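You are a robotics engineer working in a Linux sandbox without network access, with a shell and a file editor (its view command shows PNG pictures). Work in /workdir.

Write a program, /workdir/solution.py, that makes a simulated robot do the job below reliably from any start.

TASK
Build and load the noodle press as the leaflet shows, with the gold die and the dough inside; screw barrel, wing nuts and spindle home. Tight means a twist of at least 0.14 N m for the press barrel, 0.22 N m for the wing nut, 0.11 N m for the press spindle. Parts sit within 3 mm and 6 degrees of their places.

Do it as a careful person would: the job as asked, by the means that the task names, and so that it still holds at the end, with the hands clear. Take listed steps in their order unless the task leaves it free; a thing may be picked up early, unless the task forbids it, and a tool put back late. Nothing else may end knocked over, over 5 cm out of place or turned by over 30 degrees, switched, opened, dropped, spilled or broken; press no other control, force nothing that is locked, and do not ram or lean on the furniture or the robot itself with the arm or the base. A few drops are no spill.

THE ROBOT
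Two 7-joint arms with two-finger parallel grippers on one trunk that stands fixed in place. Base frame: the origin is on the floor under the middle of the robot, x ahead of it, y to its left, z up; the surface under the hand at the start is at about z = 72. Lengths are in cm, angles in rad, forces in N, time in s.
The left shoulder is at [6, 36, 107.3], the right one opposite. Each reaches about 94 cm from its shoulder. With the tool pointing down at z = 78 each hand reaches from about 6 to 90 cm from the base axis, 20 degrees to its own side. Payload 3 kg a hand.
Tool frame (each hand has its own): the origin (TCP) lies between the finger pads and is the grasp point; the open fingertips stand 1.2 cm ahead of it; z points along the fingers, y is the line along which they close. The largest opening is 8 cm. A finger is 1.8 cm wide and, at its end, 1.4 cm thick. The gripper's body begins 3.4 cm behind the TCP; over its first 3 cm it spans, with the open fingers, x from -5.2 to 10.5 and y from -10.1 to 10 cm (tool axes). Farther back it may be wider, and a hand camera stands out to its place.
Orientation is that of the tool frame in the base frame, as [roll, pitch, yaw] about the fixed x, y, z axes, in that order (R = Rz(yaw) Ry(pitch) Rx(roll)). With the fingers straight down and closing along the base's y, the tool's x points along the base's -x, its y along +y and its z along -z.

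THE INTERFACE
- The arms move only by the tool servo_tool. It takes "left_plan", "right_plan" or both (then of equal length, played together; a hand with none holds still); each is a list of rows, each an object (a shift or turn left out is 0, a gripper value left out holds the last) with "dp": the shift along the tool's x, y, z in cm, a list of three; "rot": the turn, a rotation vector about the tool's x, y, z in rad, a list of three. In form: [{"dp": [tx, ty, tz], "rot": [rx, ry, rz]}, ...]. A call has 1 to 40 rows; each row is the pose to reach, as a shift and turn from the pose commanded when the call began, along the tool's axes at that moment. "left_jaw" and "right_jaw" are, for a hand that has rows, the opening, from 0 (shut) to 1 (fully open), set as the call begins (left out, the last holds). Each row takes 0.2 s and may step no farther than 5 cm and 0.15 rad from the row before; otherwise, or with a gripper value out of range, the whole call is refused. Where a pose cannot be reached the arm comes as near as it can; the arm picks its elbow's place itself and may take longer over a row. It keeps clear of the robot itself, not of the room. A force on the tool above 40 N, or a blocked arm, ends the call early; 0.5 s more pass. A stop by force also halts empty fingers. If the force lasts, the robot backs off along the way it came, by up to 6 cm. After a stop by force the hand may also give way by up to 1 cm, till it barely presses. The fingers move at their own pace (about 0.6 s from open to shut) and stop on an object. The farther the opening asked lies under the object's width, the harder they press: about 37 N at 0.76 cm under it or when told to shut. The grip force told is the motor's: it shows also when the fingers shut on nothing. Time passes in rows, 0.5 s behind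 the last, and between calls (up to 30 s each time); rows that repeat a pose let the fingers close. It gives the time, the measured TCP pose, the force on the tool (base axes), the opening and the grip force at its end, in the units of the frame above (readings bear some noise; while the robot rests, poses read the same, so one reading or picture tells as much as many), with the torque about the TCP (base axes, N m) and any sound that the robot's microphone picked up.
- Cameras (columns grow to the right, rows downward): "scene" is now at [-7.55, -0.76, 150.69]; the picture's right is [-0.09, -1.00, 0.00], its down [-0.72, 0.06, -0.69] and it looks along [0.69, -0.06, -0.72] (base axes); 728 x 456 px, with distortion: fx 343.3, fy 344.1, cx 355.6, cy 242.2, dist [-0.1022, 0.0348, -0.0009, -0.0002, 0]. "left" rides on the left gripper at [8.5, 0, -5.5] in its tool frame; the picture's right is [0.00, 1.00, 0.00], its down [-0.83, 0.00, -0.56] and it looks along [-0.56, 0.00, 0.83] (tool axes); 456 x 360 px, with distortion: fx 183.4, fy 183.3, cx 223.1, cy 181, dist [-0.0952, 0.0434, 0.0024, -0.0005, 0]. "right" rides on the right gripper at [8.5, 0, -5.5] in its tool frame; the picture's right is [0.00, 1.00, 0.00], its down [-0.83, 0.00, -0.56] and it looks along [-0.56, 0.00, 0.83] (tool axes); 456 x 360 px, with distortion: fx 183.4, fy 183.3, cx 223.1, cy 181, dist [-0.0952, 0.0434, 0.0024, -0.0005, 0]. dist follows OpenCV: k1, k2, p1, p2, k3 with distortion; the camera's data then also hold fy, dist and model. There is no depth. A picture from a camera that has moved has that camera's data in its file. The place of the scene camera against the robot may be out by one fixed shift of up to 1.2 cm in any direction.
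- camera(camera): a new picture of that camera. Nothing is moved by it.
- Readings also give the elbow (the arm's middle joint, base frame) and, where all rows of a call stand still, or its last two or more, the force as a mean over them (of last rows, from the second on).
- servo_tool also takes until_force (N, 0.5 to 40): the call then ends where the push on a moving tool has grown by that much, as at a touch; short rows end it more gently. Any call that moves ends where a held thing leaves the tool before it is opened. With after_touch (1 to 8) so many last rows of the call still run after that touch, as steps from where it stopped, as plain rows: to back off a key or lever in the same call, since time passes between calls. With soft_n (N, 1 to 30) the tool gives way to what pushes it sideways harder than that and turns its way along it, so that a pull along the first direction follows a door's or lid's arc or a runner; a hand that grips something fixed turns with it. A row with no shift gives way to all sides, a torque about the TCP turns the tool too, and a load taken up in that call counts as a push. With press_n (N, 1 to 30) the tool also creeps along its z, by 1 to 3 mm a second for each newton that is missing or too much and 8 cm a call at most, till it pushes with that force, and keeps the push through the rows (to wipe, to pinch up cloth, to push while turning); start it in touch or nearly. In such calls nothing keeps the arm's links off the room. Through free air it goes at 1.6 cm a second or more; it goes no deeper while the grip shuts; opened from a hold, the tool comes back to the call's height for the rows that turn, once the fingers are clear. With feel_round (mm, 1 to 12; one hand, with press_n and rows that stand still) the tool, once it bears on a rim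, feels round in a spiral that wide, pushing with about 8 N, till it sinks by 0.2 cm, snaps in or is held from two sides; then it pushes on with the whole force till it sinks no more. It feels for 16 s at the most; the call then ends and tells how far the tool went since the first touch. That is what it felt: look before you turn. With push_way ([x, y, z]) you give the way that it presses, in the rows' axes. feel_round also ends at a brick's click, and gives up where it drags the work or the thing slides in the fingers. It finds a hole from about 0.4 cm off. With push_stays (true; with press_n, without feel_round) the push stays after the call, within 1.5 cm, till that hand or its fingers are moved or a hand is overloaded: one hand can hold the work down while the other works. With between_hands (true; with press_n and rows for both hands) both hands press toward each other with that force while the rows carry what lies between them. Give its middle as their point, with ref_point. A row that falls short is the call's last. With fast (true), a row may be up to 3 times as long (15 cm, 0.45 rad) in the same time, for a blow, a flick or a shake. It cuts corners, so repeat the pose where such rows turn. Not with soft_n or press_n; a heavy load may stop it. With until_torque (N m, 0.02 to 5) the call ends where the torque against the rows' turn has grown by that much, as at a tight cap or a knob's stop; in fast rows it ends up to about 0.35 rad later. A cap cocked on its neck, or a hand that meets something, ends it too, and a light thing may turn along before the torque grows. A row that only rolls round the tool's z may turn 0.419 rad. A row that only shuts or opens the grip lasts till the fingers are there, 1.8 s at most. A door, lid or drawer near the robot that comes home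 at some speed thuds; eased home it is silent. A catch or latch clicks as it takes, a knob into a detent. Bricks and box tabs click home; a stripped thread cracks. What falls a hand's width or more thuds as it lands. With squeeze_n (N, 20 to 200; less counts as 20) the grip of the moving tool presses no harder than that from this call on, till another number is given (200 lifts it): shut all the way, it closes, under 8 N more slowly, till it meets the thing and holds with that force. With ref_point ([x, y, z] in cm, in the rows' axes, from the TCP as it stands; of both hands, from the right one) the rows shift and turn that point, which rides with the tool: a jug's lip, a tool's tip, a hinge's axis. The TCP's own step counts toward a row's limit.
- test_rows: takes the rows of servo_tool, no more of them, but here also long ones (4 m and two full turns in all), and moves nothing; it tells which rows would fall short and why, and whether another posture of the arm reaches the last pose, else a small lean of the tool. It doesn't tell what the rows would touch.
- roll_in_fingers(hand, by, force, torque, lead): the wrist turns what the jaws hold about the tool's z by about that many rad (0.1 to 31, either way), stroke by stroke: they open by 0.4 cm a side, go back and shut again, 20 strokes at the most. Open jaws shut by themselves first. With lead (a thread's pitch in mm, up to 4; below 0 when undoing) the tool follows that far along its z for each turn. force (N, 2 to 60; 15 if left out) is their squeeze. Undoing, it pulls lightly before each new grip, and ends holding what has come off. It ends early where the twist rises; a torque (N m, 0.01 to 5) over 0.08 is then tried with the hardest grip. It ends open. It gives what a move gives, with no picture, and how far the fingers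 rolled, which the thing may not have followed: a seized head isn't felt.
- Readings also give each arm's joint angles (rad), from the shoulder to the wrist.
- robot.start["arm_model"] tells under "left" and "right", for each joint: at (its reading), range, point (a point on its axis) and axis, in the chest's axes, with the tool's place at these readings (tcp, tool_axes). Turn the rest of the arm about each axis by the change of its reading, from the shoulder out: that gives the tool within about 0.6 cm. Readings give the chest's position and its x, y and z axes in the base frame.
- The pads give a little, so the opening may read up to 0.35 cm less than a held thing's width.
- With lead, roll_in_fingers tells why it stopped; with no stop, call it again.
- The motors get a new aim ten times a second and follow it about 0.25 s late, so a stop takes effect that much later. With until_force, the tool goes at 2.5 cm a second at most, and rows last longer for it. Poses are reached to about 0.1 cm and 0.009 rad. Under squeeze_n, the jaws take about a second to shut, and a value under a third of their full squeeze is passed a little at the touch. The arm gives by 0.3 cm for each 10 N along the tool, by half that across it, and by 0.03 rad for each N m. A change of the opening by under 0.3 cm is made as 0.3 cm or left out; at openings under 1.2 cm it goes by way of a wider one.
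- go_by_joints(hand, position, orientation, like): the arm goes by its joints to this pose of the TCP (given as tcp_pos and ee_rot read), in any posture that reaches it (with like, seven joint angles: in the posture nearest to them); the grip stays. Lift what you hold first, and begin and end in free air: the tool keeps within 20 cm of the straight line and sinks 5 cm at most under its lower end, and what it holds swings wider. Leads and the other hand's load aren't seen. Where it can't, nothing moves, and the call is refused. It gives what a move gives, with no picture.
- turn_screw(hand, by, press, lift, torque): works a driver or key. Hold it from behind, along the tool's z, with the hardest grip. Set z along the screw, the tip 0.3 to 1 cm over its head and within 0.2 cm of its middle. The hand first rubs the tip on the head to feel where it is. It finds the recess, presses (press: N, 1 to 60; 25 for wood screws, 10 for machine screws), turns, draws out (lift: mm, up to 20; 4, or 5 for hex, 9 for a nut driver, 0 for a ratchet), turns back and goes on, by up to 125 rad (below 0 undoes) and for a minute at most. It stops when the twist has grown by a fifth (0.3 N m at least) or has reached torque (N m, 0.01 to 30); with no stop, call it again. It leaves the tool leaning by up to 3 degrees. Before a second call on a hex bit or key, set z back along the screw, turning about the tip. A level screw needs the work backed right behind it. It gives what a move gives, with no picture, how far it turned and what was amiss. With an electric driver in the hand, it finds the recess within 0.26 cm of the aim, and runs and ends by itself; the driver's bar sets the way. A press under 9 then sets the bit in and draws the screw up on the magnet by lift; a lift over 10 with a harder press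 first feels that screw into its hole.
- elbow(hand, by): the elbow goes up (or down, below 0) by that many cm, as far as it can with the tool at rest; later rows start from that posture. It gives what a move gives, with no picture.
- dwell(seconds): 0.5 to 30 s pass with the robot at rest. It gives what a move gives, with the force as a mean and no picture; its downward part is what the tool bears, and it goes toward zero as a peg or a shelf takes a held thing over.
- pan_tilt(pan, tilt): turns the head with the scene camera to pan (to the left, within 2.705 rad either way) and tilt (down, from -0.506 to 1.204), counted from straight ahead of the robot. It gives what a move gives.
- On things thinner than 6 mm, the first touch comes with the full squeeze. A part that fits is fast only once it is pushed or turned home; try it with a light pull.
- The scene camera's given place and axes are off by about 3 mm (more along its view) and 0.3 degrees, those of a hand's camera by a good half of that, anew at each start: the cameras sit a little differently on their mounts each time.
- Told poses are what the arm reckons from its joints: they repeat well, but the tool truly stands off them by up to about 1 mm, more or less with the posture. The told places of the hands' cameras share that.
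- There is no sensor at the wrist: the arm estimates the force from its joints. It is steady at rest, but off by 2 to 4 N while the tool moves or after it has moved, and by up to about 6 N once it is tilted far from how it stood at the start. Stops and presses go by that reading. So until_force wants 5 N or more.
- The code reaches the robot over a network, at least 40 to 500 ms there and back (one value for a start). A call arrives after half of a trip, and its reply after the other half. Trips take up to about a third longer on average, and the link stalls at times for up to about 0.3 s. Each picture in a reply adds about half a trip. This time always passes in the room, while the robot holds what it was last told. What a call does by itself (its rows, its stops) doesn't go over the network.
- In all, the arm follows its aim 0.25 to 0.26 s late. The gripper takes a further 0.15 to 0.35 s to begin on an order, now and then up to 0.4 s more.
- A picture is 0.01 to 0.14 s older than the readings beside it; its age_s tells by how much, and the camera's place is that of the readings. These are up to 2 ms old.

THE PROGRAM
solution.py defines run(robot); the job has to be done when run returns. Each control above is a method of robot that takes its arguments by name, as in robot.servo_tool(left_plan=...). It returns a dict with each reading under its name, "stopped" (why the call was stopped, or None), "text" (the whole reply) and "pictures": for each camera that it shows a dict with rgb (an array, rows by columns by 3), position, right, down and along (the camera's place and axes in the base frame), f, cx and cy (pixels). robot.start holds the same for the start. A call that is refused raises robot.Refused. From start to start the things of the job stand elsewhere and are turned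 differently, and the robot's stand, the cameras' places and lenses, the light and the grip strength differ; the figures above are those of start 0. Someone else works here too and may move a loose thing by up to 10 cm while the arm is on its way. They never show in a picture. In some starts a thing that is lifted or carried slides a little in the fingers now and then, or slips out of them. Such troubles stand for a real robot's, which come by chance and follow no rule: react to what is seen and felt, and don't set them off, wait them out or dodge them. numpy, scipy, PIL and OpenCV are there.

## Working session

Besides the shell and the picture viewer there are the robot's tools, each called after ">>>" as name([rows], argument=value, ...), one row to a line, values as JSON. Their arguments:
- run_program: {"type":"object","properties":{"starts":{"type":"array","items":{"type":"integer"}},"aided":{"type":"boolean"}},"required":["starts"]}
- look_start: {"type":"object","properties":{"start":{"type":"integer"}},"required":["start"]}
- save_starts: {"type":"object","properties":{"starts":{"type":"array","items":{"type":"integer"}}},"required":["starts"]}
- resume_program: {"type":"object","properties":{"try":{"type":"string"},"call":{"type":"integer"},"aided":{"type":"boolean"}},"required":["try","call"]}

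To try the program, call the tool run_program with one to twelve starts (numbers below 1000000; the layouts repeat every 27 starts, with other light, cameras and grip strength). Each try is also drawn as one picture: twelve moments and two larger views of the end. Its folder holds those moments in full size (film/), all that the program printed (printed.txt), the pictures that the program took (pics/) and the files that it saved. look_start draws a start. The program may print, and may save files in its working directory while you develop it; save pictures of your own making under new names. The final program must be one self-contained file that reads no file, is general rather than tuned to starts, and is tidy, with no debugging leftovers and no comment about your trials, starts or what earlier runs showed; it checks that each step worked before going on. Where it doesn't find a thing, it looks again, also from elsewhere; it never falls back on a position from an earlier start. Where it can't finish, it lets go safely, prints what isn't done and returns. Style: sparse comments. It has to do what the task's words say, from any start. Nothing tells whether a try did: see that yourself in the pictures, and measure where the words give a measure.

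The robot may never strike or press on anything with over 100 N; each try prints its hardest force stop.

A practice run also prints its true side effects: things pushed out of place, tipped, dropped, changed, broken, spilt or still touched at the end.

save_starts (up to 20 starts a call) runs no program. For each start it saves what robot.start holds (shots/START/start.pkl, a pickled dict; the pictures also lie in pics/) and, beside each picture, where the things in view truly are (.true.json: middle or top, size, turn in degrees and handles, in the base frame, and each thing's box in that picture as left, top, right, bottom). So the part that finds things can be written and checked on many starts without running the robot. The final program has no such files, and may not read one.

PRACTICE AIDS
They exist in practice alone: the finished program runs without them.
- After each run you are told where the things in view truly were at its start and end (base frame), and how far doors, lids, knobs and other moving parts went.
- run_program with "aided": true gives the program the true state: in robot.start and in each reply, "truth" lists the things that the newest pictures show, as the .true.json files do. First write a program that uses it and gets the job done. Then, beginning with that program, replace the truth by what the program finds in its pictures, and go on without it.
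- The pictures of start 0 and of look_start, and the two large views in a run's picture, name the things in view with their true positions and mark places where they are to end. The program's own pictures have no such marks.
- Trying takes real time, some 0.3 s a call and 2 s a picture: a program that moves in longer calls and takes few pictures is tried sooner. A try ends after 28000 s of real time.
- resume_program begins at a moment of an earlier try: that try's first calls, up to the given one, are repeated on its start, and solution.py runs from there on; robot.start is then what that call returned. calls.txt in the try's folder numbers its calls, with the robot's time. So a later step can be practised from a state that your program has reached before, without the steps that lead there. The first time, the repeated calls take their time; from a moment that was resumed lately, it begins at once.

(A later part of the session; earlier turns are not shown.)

```bash
cd /workdir && cat src/75_handling.py tmp/dev.py
```

```text
# ---------------------------------------------------------------- taking and putting down

LIGHT_GRIP, FIRM_GRIP, FULL_GRIP = 20, 28, 200
AWKWARD = 16
# Heights above the seat: where the part first meets it, under which the part counts as in, and how deep it is led.
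# feel: how wide to feel round where it catches, in mm
Descent = namedtuple('Descent', 'rim entered deepest feel')


def adapted(move, before, part):
    """The move for the part as it really lies, or None if it has to be planned again."""
    axis = 2 if part.kind in ROUND else slice(0, 3)
    choices = before @ spin(np.array([0, np.pi]))
    before = min(choices, key=lambda T: np.abs(T[:3, axis] - part.T[:3, axis]).max())
    if move.grasp.cost > 9 or np.abs(before[:3, axis] - part.T[:3, axis]).max() > 0.06 or norm(before[:3, 3] - part.p) > 0.5:
        return None
    change = rotvec(part.T @ inv(before)) * Z if part.kind not in ROUND else swing(before[:3, 2], part.T[:3, 2]) * Z
    return move._replace(grasp=move.grasp._replace(T=pose(part.p, turn(change)) @ pose(-before[:3, 3]) @ move.grasp.T))


def take(cell, part, plan, depth=0):
    """Plans a move, checks it from near by and lifts the part. Returns the move, or None if nothing was lifted."""
    move = plan(cell.obstacles(part))
    if clear_way(cell, part, plan, move, depth):
        return None
    for attempt in range(4):
        before, seen_from = part.T, move.grasp
        if not cell.inspect(part, seen_from):
            return None
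        move = adapted(move, before, part) or plan(cell.obstacles(part))
        if move is None:
            return None
        if attempt or move.grasp.hand == seen_from.hand:
            note('move', part.kind, move.cost, part, move.grasp.hand, move.grasp.hold, move.place is not None and move.place[:3, 3])
            grip(cell, part, move.grasp)
            return move


def grip(cell, part, grasp):
    hand = cell.hands[grasp.hand]
    hand.go(shifted(grasp.T, 5 * Z), grasp.opening)
    on_floor = tip_room(grasp.T, (grasp.opening, grasp.hold.width), cell.obstacles()) < 0.15
    for force in (6, 8, 10):
        hand.touch_down(shifted(grasp.T, -0.25 * on_floor * Z), force, 0.45)
        if hand.p[2] < grasp.T[2, 3] + 0.4:
            break
    else:
        raise Trouble(f'the fingers did not get down beside the {part.kind}')
    if on_floor:
        hand.rise(0.1)
    if part.kind == 'dough':
        for _ in range(4):
            if hand.opening > grasp.hold.width + 0.1:
                hand.set_jaw(grasp.hold.width + 0.55, squeeze_n=LIGHT_GRIP)
                hand.set_jaw(grasp.hold.width)
    else:
        hand.set_jaw(0, squeeze_n=LIGHT_GRIP if part.kind == 'cup' else FULL_GRIP)
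    note('grip', part.kind, hand.opening, None, hand.reading('grasp_force'), hand.p - grasp.T[:3, 3])
    if abs(hand.opening - grasp.hold.width) > 0.6:
        hand.set_jaw(max(grasp.opening, hand.opening + 0.5))
        raise Trouble(f'the fingers did not close on the {part.kind} as planned')
    in_hand = inv(hand.T) @ grasp.T @ grasp.in_hand
    in_hand[1, 3] = grasp.in_hand[1, 3]
    if part.p[2] > 80 and 'force' in (hand.line(shifted(hand.T, 0.6 * Z), 0.15, until_force=14) or ''):
        hand.set_jaw(grasp.opening)
        raise Trouble(f'the {part.kind} does not come off')
    hand.load, hand.grasp = Thing(part.kind, in_hand), grasp
    cell.loose.remove(part)
    hand.line(shifted(hand.T, 4.5 * Z), 1.5)
    hand.check_hold()
    if part.kind == 'dough' and not still_holds(cell, hand):
        raise Trouble('the dough slipped out of the fingers')


def still_holds(cell, hand):
    return hand.feels_load() and (hand.load.kind != 'dough' or cell.follow_load(hand, hand.look()) > LEAST_SCORE['dough'])


def release(hand, opening):
    """Lets go, withdraws upward and returns the part as it was left."""
    part = hand.held
    hand.set_jaw(opening)
    hand.load = None
    hand.rise(5)
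    return part


def put_down(cell, hand, place):
    kind, resting = hand.load.kind, place @ hand.grasp.in_hand
    if kind == 'spindle' and resting[2, 2] > 0.9:
        return stand_in_block(cell, hand, resting)
    place = shifted(place, max(0, resting[2, 3] - (place @ hand.load.T)[2, 3]) * Z * (kind == 'dough'))
    hand.go(shifted(place, 2 * Z))
    for force in (5.5, 7.5):
        hand.touch_down(shifted(place, (0 if kind == 'dough' else -0.3) * Z), force, 0.3)
        if hand.p[2] < place[2, 3] + 0.3:
            break
    part = laid_flat(release(hand, hand.grasp.opening), cell.obstacles())
    part.T[2, 3] -= footing(part, cell.obstacles())[0] * (kind in BARS)
    cell.loose.append(part)
    return part


def upright_at(T, p):
    return pose(p, turn(swing(T[:3, 2], Z)) @ T[:3, :3])


def stand_in_block(cell, hand, resting):
    block = cell.known('block')
    for _ in range(3):
        hand.go(shifted(upright_at(resting, block.p + 3.3 * Z) @ inv(hand.load.T), 4.6 * Z))
        view = hand.look()
        cell.follow_load(hand, view)
        result = fit(block, [view], [*cell.obstacles(block), hand.held], [0.2, 0.2, 0.06, 0, 0, 0.01])
        note('block', 'block', result.share, result.thing, result.sight)
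        block.T[:2, 3] = result.thing.p[:2]
        seat = upright_at(resting, block.p + 3.3 * Z)
        if lower(hand, seat, Descent(2.6, 1.6, 0.0, 7)):
            release(hand, hand.grasp.opening)
            cell.loose.append(Thing('spindle', seat))
            return cell.loose[-1]
    raise Trouble('the spindle did not go into its block')


def lower(hand, seat, descent):
    """Lowers the held part into its seat, feeling round where it catches. True if it went in."""
    goal = seat @ inv(hand.load.T)
    hand.settle(shifted(goal, (descent.rim + 0.4) * Z))
    for attempt in range(4):
        hand.touch_down(shifted(goal, descent.deepest * Z), 6 + attempt, 0.2 if hand.p[2] - goal[2, 3] < 4 else 0.4)
        hand.check_hold()
        note('lower', hand.load.kind, hand.p[2] - goal[2, 3], hand.held, hand.reading('contact_force'))
        if hand.p[2] - goal[2, 3] < descent.entered:
            return True
        if descent.feel:
            found = hand.feel_round(descent.feel)
            hand.check_hold()
            note('felt', hand.load.kind, hand.p[2] - goal[2, 3], hand.held, hand.p - goal[:3, 3], hand.reading('contact_force'))
            if not found and attempt:
                break
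            if found and hand.p[2] - goal[2, 3] < descent.entered + 0.25:
                return True
            goal[:2, 3] = hand.p[:2] if found else goal[:2, 3]
    return False


def bring(cell, kind, stud):
    """Gets a part into a hand, held so that it can be seated."""
    part, moves = None, 0
    for _ in range(9):
        targets = seats(kind, cell.stand, stud)
        if part not in cell.loose:
            part = nearest_loose(cell, kind, targets[0, :3, 3])
        hands = seating_hands(kind, targets, cell.obstacles(part))
        move = take(cell, part, lambda world: plan_step(part, world, hands, targets, leeway=10 * moves))
        if move and move.place is None:
            return cell.hands[move.grasp.hand]
        if move:
            part, moves = put_down(cell, cell.hands[move.grasp.hand], move.place), moves + 1
    raise Trouble(f'the {kind} could not be taken the right way')


def nearest_loose(cell, kind, point):
    if not any(t.kind == kind for t in cell.loose):
        cell.mirages = []
        cell.survey()
    if not any(t.kind == kind for t in cell.loose):
        raise Trouble(f'the {kind} was not found')
    return min((t for t in cell.loose if t.kind == kind), key=lambda t: norm(t.p - point))


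def ease(part, world):
    """The cost of the best grasp there is."""
    return min([g.cost for g in any_grasps(part, world)[:1]] + [99])


def move_aside(cell, part, keep_free=(), depth=0):
    """Puts the part down where it is easy to take once the press is built."""
    future = [*finished_press(cell.stand), *keep_free]
    hands = seating_hands(part.kind, seats(part.kind, cell.stand, np.sign((inv(cell.stand.T) @ part.T)[0, 3]) * POST
                                           * (part.kind == 'nut')), cell.fixed + [cell.stand])
    for _ in range(5):
        move = take(cell, part, lambda world: plan_step(part, world, hands, None, future), depth)
        if move:
            put_down(cell, cell.hands[move.grasp.hand], move.place)
        if move or part not in cell.loose:
            return
    raise Trouble(f'the {part.kind} could not be moved aside')


def lies_on(upper, part):
    hull = carry(part.T, part.shape.hull)
    above = np.c_[hull[hull[:, 2] > part.p[2]] + 0.7 * Z, np.zeros((hull[:, 2] > part.p[2]).sum())]
    return upper.p[2] > part.p[2] and clearance(above[None], [upper])[0] < 0


def clear_way(cell, part, plan, move, depth):
    """Moves what hinders the plan for the part: another part, or the stand while it is bare. True if it did so."""
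    others = [t for t in cell.loose if t is not part and t.kind != 'ribbon die'] if depth < 2 else []
    keep_free = [Thing('elbow room', pose(part.p))]
    for other in others:
        if lies_on(other, part):
            move_aside(cell, other, keep_free, depth + 1)
            return True
    if move and move.grasp.cost < AWKWARD + 6 * (part.kind == 'nut'):
        return False
    if not cell.built and depth < 2 and ease(part, [*cell.fixed, cell.stand]) >= AWKWARD and make_room(cell, part, depth):
        return True
    near = [t for t in others if not move or norm(t.p - part.p) < t.shape.radius + part.shape.radius + 8]
    plans = [(plan(cell.obstacles(part, other)), other) for other in near]
    freed, other = min((p for p in plans if p[0]), key=lambda p: p[0].cost + 5 * (p[1].kind in BARS), default=(None, None))
    if freed and (not move or freed.grasp.cost < move.grasp.cost - 8):
        if freed.place is not None:
            resting = freed.place @ freed.grasp.in_hand
            keep_free += [Thing(part.kind, resting), Thing('elbow room', pose(resting[:3, 3]))]
        move_aside(cell, other, keep_free, depth + 1)
        return True
    if not move:
        raise Trouble(f'there is no way to take the {part.kind}')
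    return False


def make_room(cell, part=None, depth=0):
    """Slides the stand to a better place, or first moves a part that is in its way. True if it did either."""
    world = cell.obstacles()
    move = plan_shift(cell.stand, cell.home, world, part)
    beside = [t for t in cell.loose if t is not part and t.kind != 'ribbon die'
              and clearance(np.r_[t.p, t.shape.radius][None], [cell.stand]) < 3]
    for other in beside if depth < 2 and (move is None or move.cost > AWKWARD) else ():
        freed = plan_shift(cell.stand, cell.home, [t for t in world if t is not other], part)
        if freed and freed.cost < (move.cost - 6 if move else np.inf):
            move_aside(cell, other, [Thing('stand', freed.place @ freed.grasp.in_hand)], depth + 1)
            return True
    if move:
        shift_stand(cell, move)
    return move is not None


def shift_stand(cell, move):
    hand = cell.hands[move.grasp.hand]
    hand.go(shifted(move.grasp.T, 6 * Z), move.grasp.opening)
    cell.follow_stand([hand.look()], cell.obstacles())
    start = cell.stand.T @ inv(move.grasp.in_hand)
    hand.settle(shifted(start, 5 * Z), 0.1)
    for force in (8, 10):
        hand.touch_down(start, force, 0.45)
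        if hand.p[2] < start[2, 3] + 0.5:
            break
    else:
        raise Trouble('the fingers did not get down beside the post')
    hand.set_jaw(0, squeeze_n=FULL_GRIP)
    hand.line(shifted(start, 1.2 * Z), 0.4)
    hand.line(shifted(move.place, 1.2 * Z), 0.5)
    hand.line(shifted(hand.T, (start[2, 3] - hand.p[2]) * Z), 0.3)
    note('shift', 'stand', hand.opening, None, hand.reading('contact_force'), hand.p - move.place[:3, 3], move.place[:3, 3] - start[:3, 3])
    cell.stand.T = move.place @ move.grasp.in_hand
    hand.set_jaw(move.grasp.opening + 1)
    hand.rise(6)
    cell.follow_stand(cell.look_at(cell.stand.p + 6 * Z, 2, [hand.name]), cell.obstacles(), 1.5)


def prepare(cell):
    """Fetches the parts that the built press would shut in, and brings the stand into reach of the hands."""
    if not cell.stand:
        cell.survey()
    for _ in range(12):
        bare = [*cell.fixed, cell.stand]
        shut_in = next((t for t in cell.loose if t.kind != 'ribbon die'
                        and clearance(np.r_[t.p, t.shape.radius + 10][None], [cell.stand]) < 3
                        and ease(t, bare + finished_press(cell.stand) * (t.kind not in ('cup', 'bridge')))
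                        > max(AWKWARD - 4, ease(t, cell.fixed) + 6)), None)
        if shut_in:
            move_aside(cell, shut_in)
        elif stand_strain(cell.stand) < 3 and norm(cell.stand.p - cell.home) < STAND_LEEWAY + 0.3 or not make_room(cell):
            return




# ---- development only
import pickle, time, traceback
NAMES={'press bridge':'bridge','round-hole die':'die','ribbon die':'ribbon die','noodle cup':'cup','noodle dough roll':'dough','piston':'piston','press yoke':'yoke','press barrel':'barrel','wing nut':'nut','press spindle':'spindle','press stand':'stand','noodle press kit board':'board'}
_print=print
_LOG=open('log.txt','w')
def log(*a): _print(*a,file=_LOG,flush=True)
def print(*a): log('!!',*a); _print(*a)
DEV=dict(log=[],truth=[],cell=None,calls=0)
np.set_printoptions(precision=2,suppress=True,linewidth=200)
def tl(r):
    T=r.get('truth') or []
    return T['things'] if isinstance(T,dict) else T
class Spy:
    def __init__(s,robot): s._r=robot; s.start=robot.start; s.Refused=robot.Refused
    def __getattr__(s,n):
        f=getattr(s._r,n)
        def g(**k):
            DEV['calls']+=1
            r=f(**k)
            if n=='camera': DEV['last']=r
            elif r.get('stopped') and 'as much as was asked' not in r['stopped']: log('   > stop:',r['stopped'][:200])
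            elif 'out of reach' in r.get('text',''): log('   >',[x[:200] for x in r['text'].split('\n') if 'out of reach' in x])
            if 'heard' in r.get('text',''): log('   >',[x[:100] for x in r['text'].split('\n') if 'heard' in x])
            return r
        return g
_look=Hand.look
def look(s):
    v=_look(s); L=tl(DEV['last']); p=dict(v.picture); p['png']=cv2.imencode('.png',p.pop('rgb'))[1]
    for t in L:
        DEV['truth']=[o for o in DEV['truth'] if o['name']!=t['name'] or (t['name']=='wing nut' and any(o is q for q in L))]+[t]
    DEV['log'].append(dict(hand=s.name,pic=p,truth=L,T=s.T,opening=s.opening,call=DEV['calls'],notes=[],lens=s.lens.__dict__,
        world=[(t.kind,t.T.copy()) for t in s.cell.obstacles()],load=s.load and (s.load.kind,s.load.T.copy())))
    return v
Hand.look=look
def note(tag,kind,value,thing=None,*more):
    out='%4d #%d v%d %s %s %.2f'%(DEV['cell'].reply['time'],DEV['calls'],len(DEV['log'])-1,tag,kind,value)
    if thing is not None:
        out+=' %s t%.0f'%(thing.p,np.degrees(np.arccos(np.clip(thing.T[2,2],-1,1))))
        if kind in BARS+('stand',): out+=' y%.1f'%np.degrees(heading(thing.T))
        T=[t for t in DEV['truth'] if NAMES.get(t['name'])==kind]
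        if T and tag not in('lower','felt','move'):
            t=min(T,key=lambda t:norm(thing.p-t['centre'])); e=thing.p-t['centre']
            out+=' ERR %s t%d'%(e[:2] if kind=='stand' else e,t.get('tilt',-1))+(' y%d'%t.get('yaw',0) if kind in BARS+('stand','nut','spindle') else '')
        if DEV['log']: DEV['log'][-1]['notes'].append((tag,kind,thing.T.copy()))
    log(out,*[('%.2f'%m if isinstance(m,float) else 'hold%s'%((m.anchor,m.width,m.use),) if isinstance(m,Hold) else m) for m in more])
_init=Cell.__init__
def init(s,robot): _init(s,robot); DEV['cell']=s
Cell.__init__=init
_run=run
def run(robot):
    try: _run(Spy(robot))
    except Exception: print(traceback.format_exc()[-1500:])
    pickle.dump(DEV['log'],open('log.pkl','wb'))
    _print('end at %d s'%DEV['cell'].reply['time'])
_install=install
def install(cell,kind,stud):
    pack=lambda L:[(t.kind,t.T.copy()) for t in L]
    DEV.setdefault('states',{})[DEV['calls']]=dict(step=(kind,stud),fixed=pack(cell.fixed),built=pack(cell.built),loose=pack(cell.loose),stand=cell.stand.T.copy(),home=cell.home,
        hands={n:(h.parked,dict(h.lens.__dict__)) for n,h in cell.hands.items()})
    pickle.dump(DEV['states'],open('states.pkl','wb'))
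    log('== %s at call %d'%(kind,DEV['calls']))
    return _install(cell,kind,stud)
```

```bash
cd /workdir && cat src/40_planning.py
```

```text
# ---------------------------------------------------------------- choosing grasps and resting places

FIXED = ('board', 'rails', 'block', 'leaflet', 'stand')
ROUND = ('cup', 'die', 'barrel', 'dough', 'piston', 'spindle')
BARS = ('bridge', 'yoke')
STAND_LEEWAY = 4.3
SEAT_HEIGHT = {'cup': 2.8, 'bridge': 7.4, 'die': 8.1, 'barrel': 10.5, 'dough': 10.2, 'piston': 13.3, 'yoke': 16.2,
               'nut': 17.85, 'spindle': 18.0}

# axis: the part's axis along which the fingers close (None: across a round part); rise: the TCP above the anchor
Hold = namedtuple('Hold', 'axis anchor rise width opening use cost pinch', defaults=('', 0, False))
STANDING_HOLDS = {
    'cup': [Hold(None, (0, 0, 0), 1.0, 5.5, 7.4, 'seat')],
    'bridge': [Hold(Y, (x, 0, 0), 0.6, 5.8, 7.6, '', abs(x)) for x in (0, -2.5, 2.5, -4.5, 4.5)]
    + [Hold(Y, (0, y, 0), 0.65, 1.75, 2.5, 'seat', 0, True) for y in (-2.03, 2.03)],
    'die': [Hold(None, (0, 0, 0), 1.05, 3.6, 5.2, 'seat')],
    'barrel': [Hold(None, (0, 0, 0), 2.3, 4.0, 6.0, 'seat'), Hold(None, (0, 0, 0), 2.8, 5.3, 7.0, '', 9)],
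    'dough': [Hold(None, (0, 0, 0), 0.8, 2.78, 4.6, 'seat')],
    'piston': [Hold(None, (0, 0, 0), 1.5, 1.68, 3.6, 'seat'), Hold(None, (0, 0, 0), 0.0, 3.2, 4.8, '', 4)],
    'yoke': [Hold(Y, (x, 0, 0), 0.8, 3.0, 4.6, 'seat' if abs(x) < 3 else '', abs(x)) for x in (0, -2.5, 2.5, -5, 5, -7, 7)],
    'nut': [Hold(X, (0, 0, 0), 0.85, 3.8, 5.2, 'seat')],
    'spindle': [Hold(None, (0, 0, 2.35), 0.45, 4.2, 6.2, 'seat')],
}
LYING_HOLDS = {
    'cup': [Hold(None, (0, 0, 0.6), 0.2, 5.3, 7.4, 'tip up')],
    'bridge': [Hold(Z, (x, 0, -0.3), 2.0, 1.0, 3.0) for x in (-3.5, 3.5)],
    'die': [Hold(None, (0, 0, 0.3), 0.2, 3.6, 5.2, 'tip up')],
    'barrel': [Hold(None, (0, 0, 1.2), 0.2, 4.0, 6.2, 'tip up')],
    'dough': [Hold(None, (0, 0, 0.4), 0.1, 2.78, 4.6, 'tip up')],
    'piston': [Hold(None, (0, 0, 1.0), 0.1, 1.68, 3.8, 'tip up'), Hold(None, (0, 0, -0.7), 0.2, 3.2, 4.8, '', 2)],
    'yoke': [Hold(Z, (0, 0, 0), 1.0, 1.2, 3.2)],
    'nut': [Hold(Z, (0, 0, -0.25), 0.0, 1.56, 4.0), Hold(X, (0, 0, 0.75), 0.0, 3.7, 5.2, 'tip up', 3)],
    'spindle': [Hold(None, (0, 0, 2.45), 0.1, 4.2, 6.2, 'tip up', 1), Hold(None, (0, 0, 0.3), 0.4, 1.0, 3.4),
                Hold(Z, (0, 0, 2.35), 1.95, 1.6, 3.8, '', 6)],
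}
Grasp = namedtuple('Grasp', 'hand T hold opening in_hand cost')
Move = namedtuple('Move', 'grasp place cost')


def standing(part):
    return abs(part.up[2]) > 0.7


def floor_height(points, world):
    """The height of the table, board or stand base under each point."""
    height = np.full(points.shape[:-1], TABLE)
    for thing in world:
        if thing.kind in ('board', 'stand'):
            plate = thing.shape.solids[0]
            local = carry(plate.to_local @ inv(thing.T), points)
            top = carry(thing.T, plate.corners)[:, 2].max()
            height = np.where((np.abs(local[..., :2]) < plate.half[:2] + 0.1).all(-1), np.maximum(height, top), height)
    return height


def tip_room(T, openings, world):
    tips = np.concatenate([placed(T, paired(TIPS, o))[..., :3] for o in openings], -2)
    return (tips[..., 2] - floor_height(tips, world)).min(-1)


def bulk(hand, T):
    spare, _, arm = posture(hand, T)
    return spare, np.concatenate([placed(T, PALM), arm], -2)


def room(balls, world):
    """Clearance from the things and the table."""
    return np.minimum(clearance(balls, world), (balls[..., 2] - balls[..., 3]).min(-1) - TABLE)


def strain(hand, T, opening, world):
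    """How awkward each tool pose is; infinite where it is out of reach or touches something."""
    cost = np.full(len(T), np.inf)
    spare, balls = bulk(hand, T)
    ok = np.flatnonzero(spare > 0)
    if len(ok):
        gap = room(balls[ok], world)
        fingers = placed(T[ok], paired(FINGER, np.broadcast_to(opening, len(T))[ok]))
        play = clearance(fingers, [t for t in world if t.kind != 'board'])
        cost[ok] = np.where((gap < 0.3) | (play < 0.05), np.inf,
                            5 * (1.5 - gap).clip(0) + 25 * (0.8 - gap).clip(0) + 12 * (0.6 - play).clip(0)
                            + 2 * (2 - spare[ok]).clip(0))
    return cost


def grasp_poses(part, hold, pitches, turn_step, twists=(0,), backs=(0,)):
    """Tool poses for one hold, with the twist of the fingers against the part, the pitch and the shortfall."""
    axis = part.T[:3, 2]
    upward = axis * np.sign(axis[2]) if standing(part) else Z
    if hold.axis is None and standing(part):
        closings, twists = unit(across(level(np.arange(0, 2 * np.pi - 0.01, turn_step)), upward)), (0,)
    else:
        along = np.cross(Z, axis) if hold.axis is None else part.T[:3, :3] @ hold.axis
        closings = np.outer([1, -1], unit(across(along, upward)))
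    index, twist, pitch, back = (a.ravel() for a in np.meshgrid(range(len(closings)), twists, pitches, backs))
    y = np.einsum('nij,nj->ni', turn(np.outer(twist, Z)), closings[index])
    z = np.einsum('nij,nj->ni', turn(y * pitch[:, None]), -unit(across(Z, y)))
    p = carry(part.T, np.array([hold.anchor], float)) + hold.rise * upward - back[:, None] * unit(across(z, Z))
    return pose(p, np.stack([np.cross(y, z), y, z], -1)), twist, pitch, back


def grasps(part, world, hands, use=None, fine=False, most=40):
    """The workable grasps of a part, best first. With use, only those for seating it or for tipping it up."""
    found = []
    for hold in (STANDING_HOLDS if standing(part) else LYING_HOLDS)[part.kind]:
        if hold.use != use and (use or hold.pinch):
            continue
        pitches = np.radians([0] if use == 'seat' else [-51, -47, -43, 43, 47, 51] if use else
                             np.arange(-50, 51, 2.5 if fine else 12.5))
        twists = np.radians(np.arange(-45, 46, 3)) if fine and part.kind in ('nut', 'spindle', 'yoke') else (0,)
        T, twist, pitch, back = grasp_poses(part, hold, pitches, np.radians(3 if fine else 15), twists,
                                            (0, 0.5) if fine else (0,))
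        opening = np.minimum(hold.opening + 1.5 * np.abs(twist), 8)
        lift = (0.08 - tip_room(T, (opening, hold.width), world)).clip(0)
        T[:, 2, 3] += lift
        anchor = carry(part.T, np.array([hold.anchor], float))[0]
        lowest_tip = placed(T, paired(TIPS, hold.width))[..., 2].min(-1)
        too_high = (lowest_tip - anchor[2] - max(0, hold.rise - 1.1) + 0.3).clip(0)
        base = hold.cost + 4 * np.abs(pitch) * (not use) + 14 * np.abs(twist) + 8 * back + 3 * lift + 15 * too_high
        keep = np.flatnonzero((too_high < 0.55) & ((use != 'tip up') | (T[:, :3, 2] @ part.T[:3, 2] < 0)))
        for hand in hands:
            cost = base[keep] + strain(hand, T[keep], opening[keep], world)
            order = np.argsort(cost)[:min(most, np.isfinite(cost).sum())]
            if not len(order):
                continue
            way = shifted(T[keep[order], None], np.outer([0, 1.2, 2.5, 5], Z))
            wide = np.repeat(opening[keep[order], None], 4, 1)
            free = np.isfinite(strain(hand, way.reshape(-1, 4, 4), wide.ravel(), world)).reshape(-1, 4)
            free &= clearance(placed(way, PALM), [part]) > 0.1
            free &= hold.pinch | (clearance(placed(way, paired(FINGER, wide)), [part]) > -0.1)
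            for i in order[free.all(1)]:
                k = keep[i]
                gripped = pose(anchor) @ spin(twist[k]) @ pose(-anchor) @ part.T
                found.append(Grasp(hand, T[k], hold, opening[k], inv(T[k]) @ gripped, cost[i]))
    return sorted(found, key=lambda g: g.cost)


def any_grasps(part, world):
    found = grasps(part, world, SIDES)
    if not found or found[0].cost > 12:
        found = sorted(found + grasps(part, world, SIDES, fine=True), key=lambda g: g.cost)
    return found


def seats(kind, stand, stud=0.0):
    """The poses in which a part sits right on the stand."""
    turns = np.array([0, np.pi]) if kind in BARS else np.arange(48) * np.pi / 24
    return stand.T @ pose([stud, 0, SEAT_HEIGHT[kind]]) @ spin(turns)


def finished_press(stand):
    return [Thing(kind, seats(kind, stand)[0]) for kind in ('cup', 'bridge', 'barrel', 'yoke')]


def seat_strain(hand, in_hand, width, targets, world):
    """How awkward it is to bring the held part down to each target, as far as the fingers go."""
    T = targets @ inv(in_hand)
    things = [t for t in world if t.kind not in ('cup', 'die', 'barrel', 'dough', 'piston') or norm(t.p - targets[0, :3, 3]) > 8]
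    rise = np.clip(95 - T[0, 2, 3], 1, 9)
    return np.max([strain(hand, shifted(T, h * Z), width + 0.8, things) for h in (0.7, rise / 2, rise)], 0)


def seating_hands(kind, targets, world):
    """The hands that can best seat this kind of part."""
    sample = Thing(kind, targets[0])
    costs = dict.fromkeys(SIDES, np.inf)
    for hold, hand in itertools.product([h for h in STANDING_HOLDS[kind] if h.use == 'seat'], SIDES):
        for T in grasp_poses(sample, hold, [0], np.pi)[0]:
            costs[hand] = min(costs[hand], seat_strain(hand, inv(T) @ sample.T, hold.width, targets, world).min())
    return [hand for hand in SIDES if costs[hand] < min(costs.values()) + 3]


def resting_poses(part, world, upright):
    """Where the part could be put down, and a cost for each pose."""
    headings = spin(np.arange(24) * np.pi / 12)
    R = part.T[:3, :3]
    if upright:
        R = turn(swing(R[:, 2], Z)) @ R
        headings = headings @ spin(-heading(R))
    if part.kind == 'spindle' and upright:
        block = next(t for t in world if t.kind == 'block')
        return shifted(headings @ pose(R=R), block.p + 4.0 * Z), np.zeros(24)
    board = next(t for t in world if t.kind == 'board')
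    others = [t for t in world if t is not board]
    grid = np.array([(x, y, 0) for x in np.arange(-29, 29.1, 1.45) for y in np.arange(-12.5, 7, 1.3)])
    spots = carry(board.T, grid) - (part.shape.corners @ R.T)[:, 2].min() * Z
    spots = spots[clearance(np.c_[spots, np.full(len(spots), 2.0)][:, None], others) > 0]
    poses = shifted(headings @ pose(R=R), spots[:, None])
    hull = part.shape.hull[::2]
    outline = carry(poses[:, :1] if part.kind in ROUND and upright else poses, hull[(hull @ R.T)[:, 2] < 1.5])
    edge = (board.shape.solids[0].half[:2] - np.abs(carry(inv(board.T), outline))[..., :2]).min((-1, -2))
    gap = clearance(np.concatenate([outline, np.full(outline.shape[:-1] + (1,), 0.4)], -1), others)
    overhang = 3.5 if part.kind in BARS else -0.8
    cost = np.where((gap < 0.4) | (edge < -overhang), np.inf, 3 * (2.4 - gap).clip(0) + 2 * (1.5 - edge).clip(0))
    cost = np.broadcast_to(cost + 0.08 * norm(spots - part.p)[:, None], poses.shape[:2])
    return poses[np.isfinite(cost)], cost[np.isfinite(cost)]


def following_grasps(kind, T, use, world):
    """The grasps for this use on a part resting at T, in the part's frame, with their openings."""
    sample, found = Thing(kind, T), []
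    for hold in (STANDING_HOLDS if standing(sample) else LYING_HOLDS)[kind]:
        if hold.use == use and hold.anchor[0] == 0:
            G = grasp_poses(sample, hold, np.radians([-47, 47] if use == 'tip up' else [0]), np.pi / 2)[0]
            G[:, 2, 3] += (0.08 - tip_room(G, (hold.width,), [t for t in world if t.kind == 'board'])).clip(0)
            found += [(inv(T) @ g, hold.opening) for g in G if use == 'seat' or g[:3, 2] @ T[:3, 2] < 0 < g[2, 0]]
    return found


def place_strain(grasp, poses, world, slants):
    """Tool poses that put the held part down, if need be slanted toward how it was taken, and how awkward each is."""
    cost, best = np.full(len(poses), np.inf), poses.copy()
    level_poses, centre = poses @ inv(grasp.in_hand), poses[:, :3, 3]
    lean = swing(level_poses[:, :3, 2], -Z)
    for slant in slants:
        T = pose(centre + 0.7 * slant * Z, turn(unit(lean) * slant)) @ pose(-centre) @ level_poses
        drop = (0.03 - tip_room(T, (grasp.opening, grasp.hold.width), world)).clip(0)
        T[:, 2, 3] += drop
        here = strain(grasp.hand, T, grasp.opening, world) + 16 * slant + np.where(drop > 0.7, np.inf, 10 * drop)
        best[here < cost], cost = T[here < cost], np.minimum(cost, here)
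        if np.min(cost) < 2:
            break
    return best, cost + 3 * norm(lean)


def plan_move(part, world, options, upright, follow=None, future=()):
    """The best way to put the part down elsewhere. follow: the hands and the use of the grasp that is to come next."""
    later = [*world, *future]
    poses, base = resting_poses(part, later, upright) if options else ([], None)
    if not len(poses):
        return None
    nexts = list(itertools.product(follow[0], following_grasps(part.kind, poses[0], follow[1], world))) if follow else []
    if nexts:
        near = np.any([posture(hand, poses @ G)[0] > 0.5 for hand, (G, _) in nexts], 0)
        poses, base = poses[near], base[near]
    slants = (0, 0.13, 0.26) if upright and part.kind != 'spindle' else (0,)
    best, tried, after = None, [], np.full(len(poses), np.nan if nexts else 0.0)
    for grasp in options:
        if not len(poses) or len(tried) >= 10 or best and (grasp.cost > best.cost - 4 or len(tried) >= 4):
            break
        if any(g.hand == grasp.hand and g.hold is grasp.hold and g.T[2, :3] @ grasp.T[2, :3] > 0.995
               and (part.kind in ROUND and standing(part) or g.T[:3, 1] @ grasp.T[:3, 1] > 0.9) for g in tried):
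            continue
        tried.append(grasp)
        spare, roll, _ = posture(grasp.hand, poses @ inv(grasp.in_hand))
        cost = grasp.cost + base + 0.8 * np.abs(roll - posture(grasp.hand, grasp.T)[1])
        order = np.flatnonzero(spare > -1)[np.argsort(cost[spare > -1])][:1500]
        for batch in np.split(order, range(150, len(order), 300)):
            if not len(batch) or best and cost[batch[0]] > best.cost - 4:
                break
            new = batch[np.isnan(after[batch])]
            if len(new):
                after[new] = np.min([strain(hand, poses[new] @ G, opening, later) for hand, (G, opening) in nexts], 0)
            batch = batch[np.isfinite(after[batch])]
            if len(batch):
                T, total = place_strain(grasp, poses[batch], world, slants)
                total += cost[batch] + after[batch]
                if total.min() < (best.cost if best else np.inf):
                    best = Move(grasp, T[total.argmin()], total.min())
    return best


def plan_step(part, world, hands, targets, future=(), leeway=0):
    """The next thing to do with a part: a grasp to seat it (no place), or a move that brings that nearer."""
    if part.up[2] > 0.997 - 0.0003 * leeway and targets is not None:
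        for grasp in grasps(part, world, hands, 'seat')[:12]:
            if grasp.cost < 22 + leeway and np.isfinite(seat_strain(grasp.hand, grasp.in_hand, grasp.hold.width, targets, world)).any():
                return Move(grasp, None, grasp.cost)
    if part.up[2] < -0.7 or part.kind in BARS and not standing(part):
        return None
    if part.kind == 'spindle':
        hands = ['right' if next(t for t in world if t.kind == 'block').p[1] < 0 else 'left']
    if standing(part):
        upright, use = True, 'seat'
    else:
        move = plan_move(part, world, grasps(part, world, SIDES, 'tip up'), True, (hands, 'seat'), future)
        if move and move.cost < 30 + leeway:
            return move
        upright, use = False, 'tip up'
    options = any_grasps(part, world)
    return (plan_move(part, world, options, upright, (hands, use), future)
            or plan_move(part, world, options, upright, (list(SIDES), use), future))


def stand_strain(stand):
    """How hard it is for the right hand to work over the stand's middle, and for either hand over its studs."""
    def spare(hand, x, z):
        return posture(hand, tool(carry(stand.T, np.array([[x, 0, z]]))[0], 0.0))[0]

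    studs = min(max(spare(hand, x, 21) for hand in SIDES) for x in (-POST, POST))
    return 25 * max(0, 1.0 - spare('right', 0, 23.5)) + 25 * max(0, 0.45 - studs)


def plan_shift(stand, home, world, part=None):
    """Plans to lift the stand by one post and slide it, so that it is in reach and the part can be grasped."""
    others = [t for t in world if t is not stand]
    options = grasps(part, [t for t in others if t is not part], SIDES, fine=True, most=700) if part else []
    balls = np.array([bulk(g.hand, g.T)[1] for g in options[:1500]])
    base = np.array([g.cost for g in options[:1500]])
    rim = stand.shape.hull[stand.shape.hull[:, 2] < 1.3]
    loose = [t for t in others if t.kind != 'board']

    def rim_gap(T):
        return clearance(placed(T, np.c_[rim, np.zeros(len(rim))])[None], loose)[0]

    def worth(T):
        moved = Thing('stand', T)
        cost = stand_strain(moved) + (norm(T[:3, 3] - home) > STAND_LEEWAY) * (6 if part else 30)
        if part:
            gap = clearance(balls, [moved]) if len(balls) else np.zeros(0)
            cost += np.min(base + 5 * (1.5 - gap).clip(0) + 25 * (0.9 - gap).clip(0) + 30 * (gap < 0.4), initial=99)
        return cost

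    best, least = None, worth(stand.T) - 3
    for end in (-1, 1):
        post, pivot = carry(stand.T, np.array([[end * POST, 0, 15.2], [-end * 10, 0, 15.2]]))
        T = tool(post, np.arange(24) * np.pi / 12)
        grips = [(strain(hand, T, 3.2, others) + np.abs(posture(hand, T)[1] + 0.8) * 0.3, hand) for hand in SIDES]
        costs, hand = min(grips, key=lambda g: g[0].min())
        for dx, dy in itertools.product((0, -2, -4, -6), np.arange(-9, 9.1, 1.0)) if np.isfinite(costs.min()) else ():
            step = np.array([dx, dy, 0.0])
            motion = pose(post + step, turn(swing(unit(post - pivot), unit(post + step - pivot)))) @ pose(-post)
            grip = T[costs.argmin()]
            if rim_gap(motion @ stand.T) < min(0.5, rim_gap(stand.T) - 0.1) or posture(hand, motion @ grip)[0] < 0.3:
                continue
            cost = worth(motion @ stand.T) + 0.4 * abs(dy) + 1.2 * abs(dx)
            if cost < least:
                best, least = Move(Grasp(hand, grip, None, 3.2, inv(grip) @ stand.T, 0), motion @ grip, cost), cost
    return best
```

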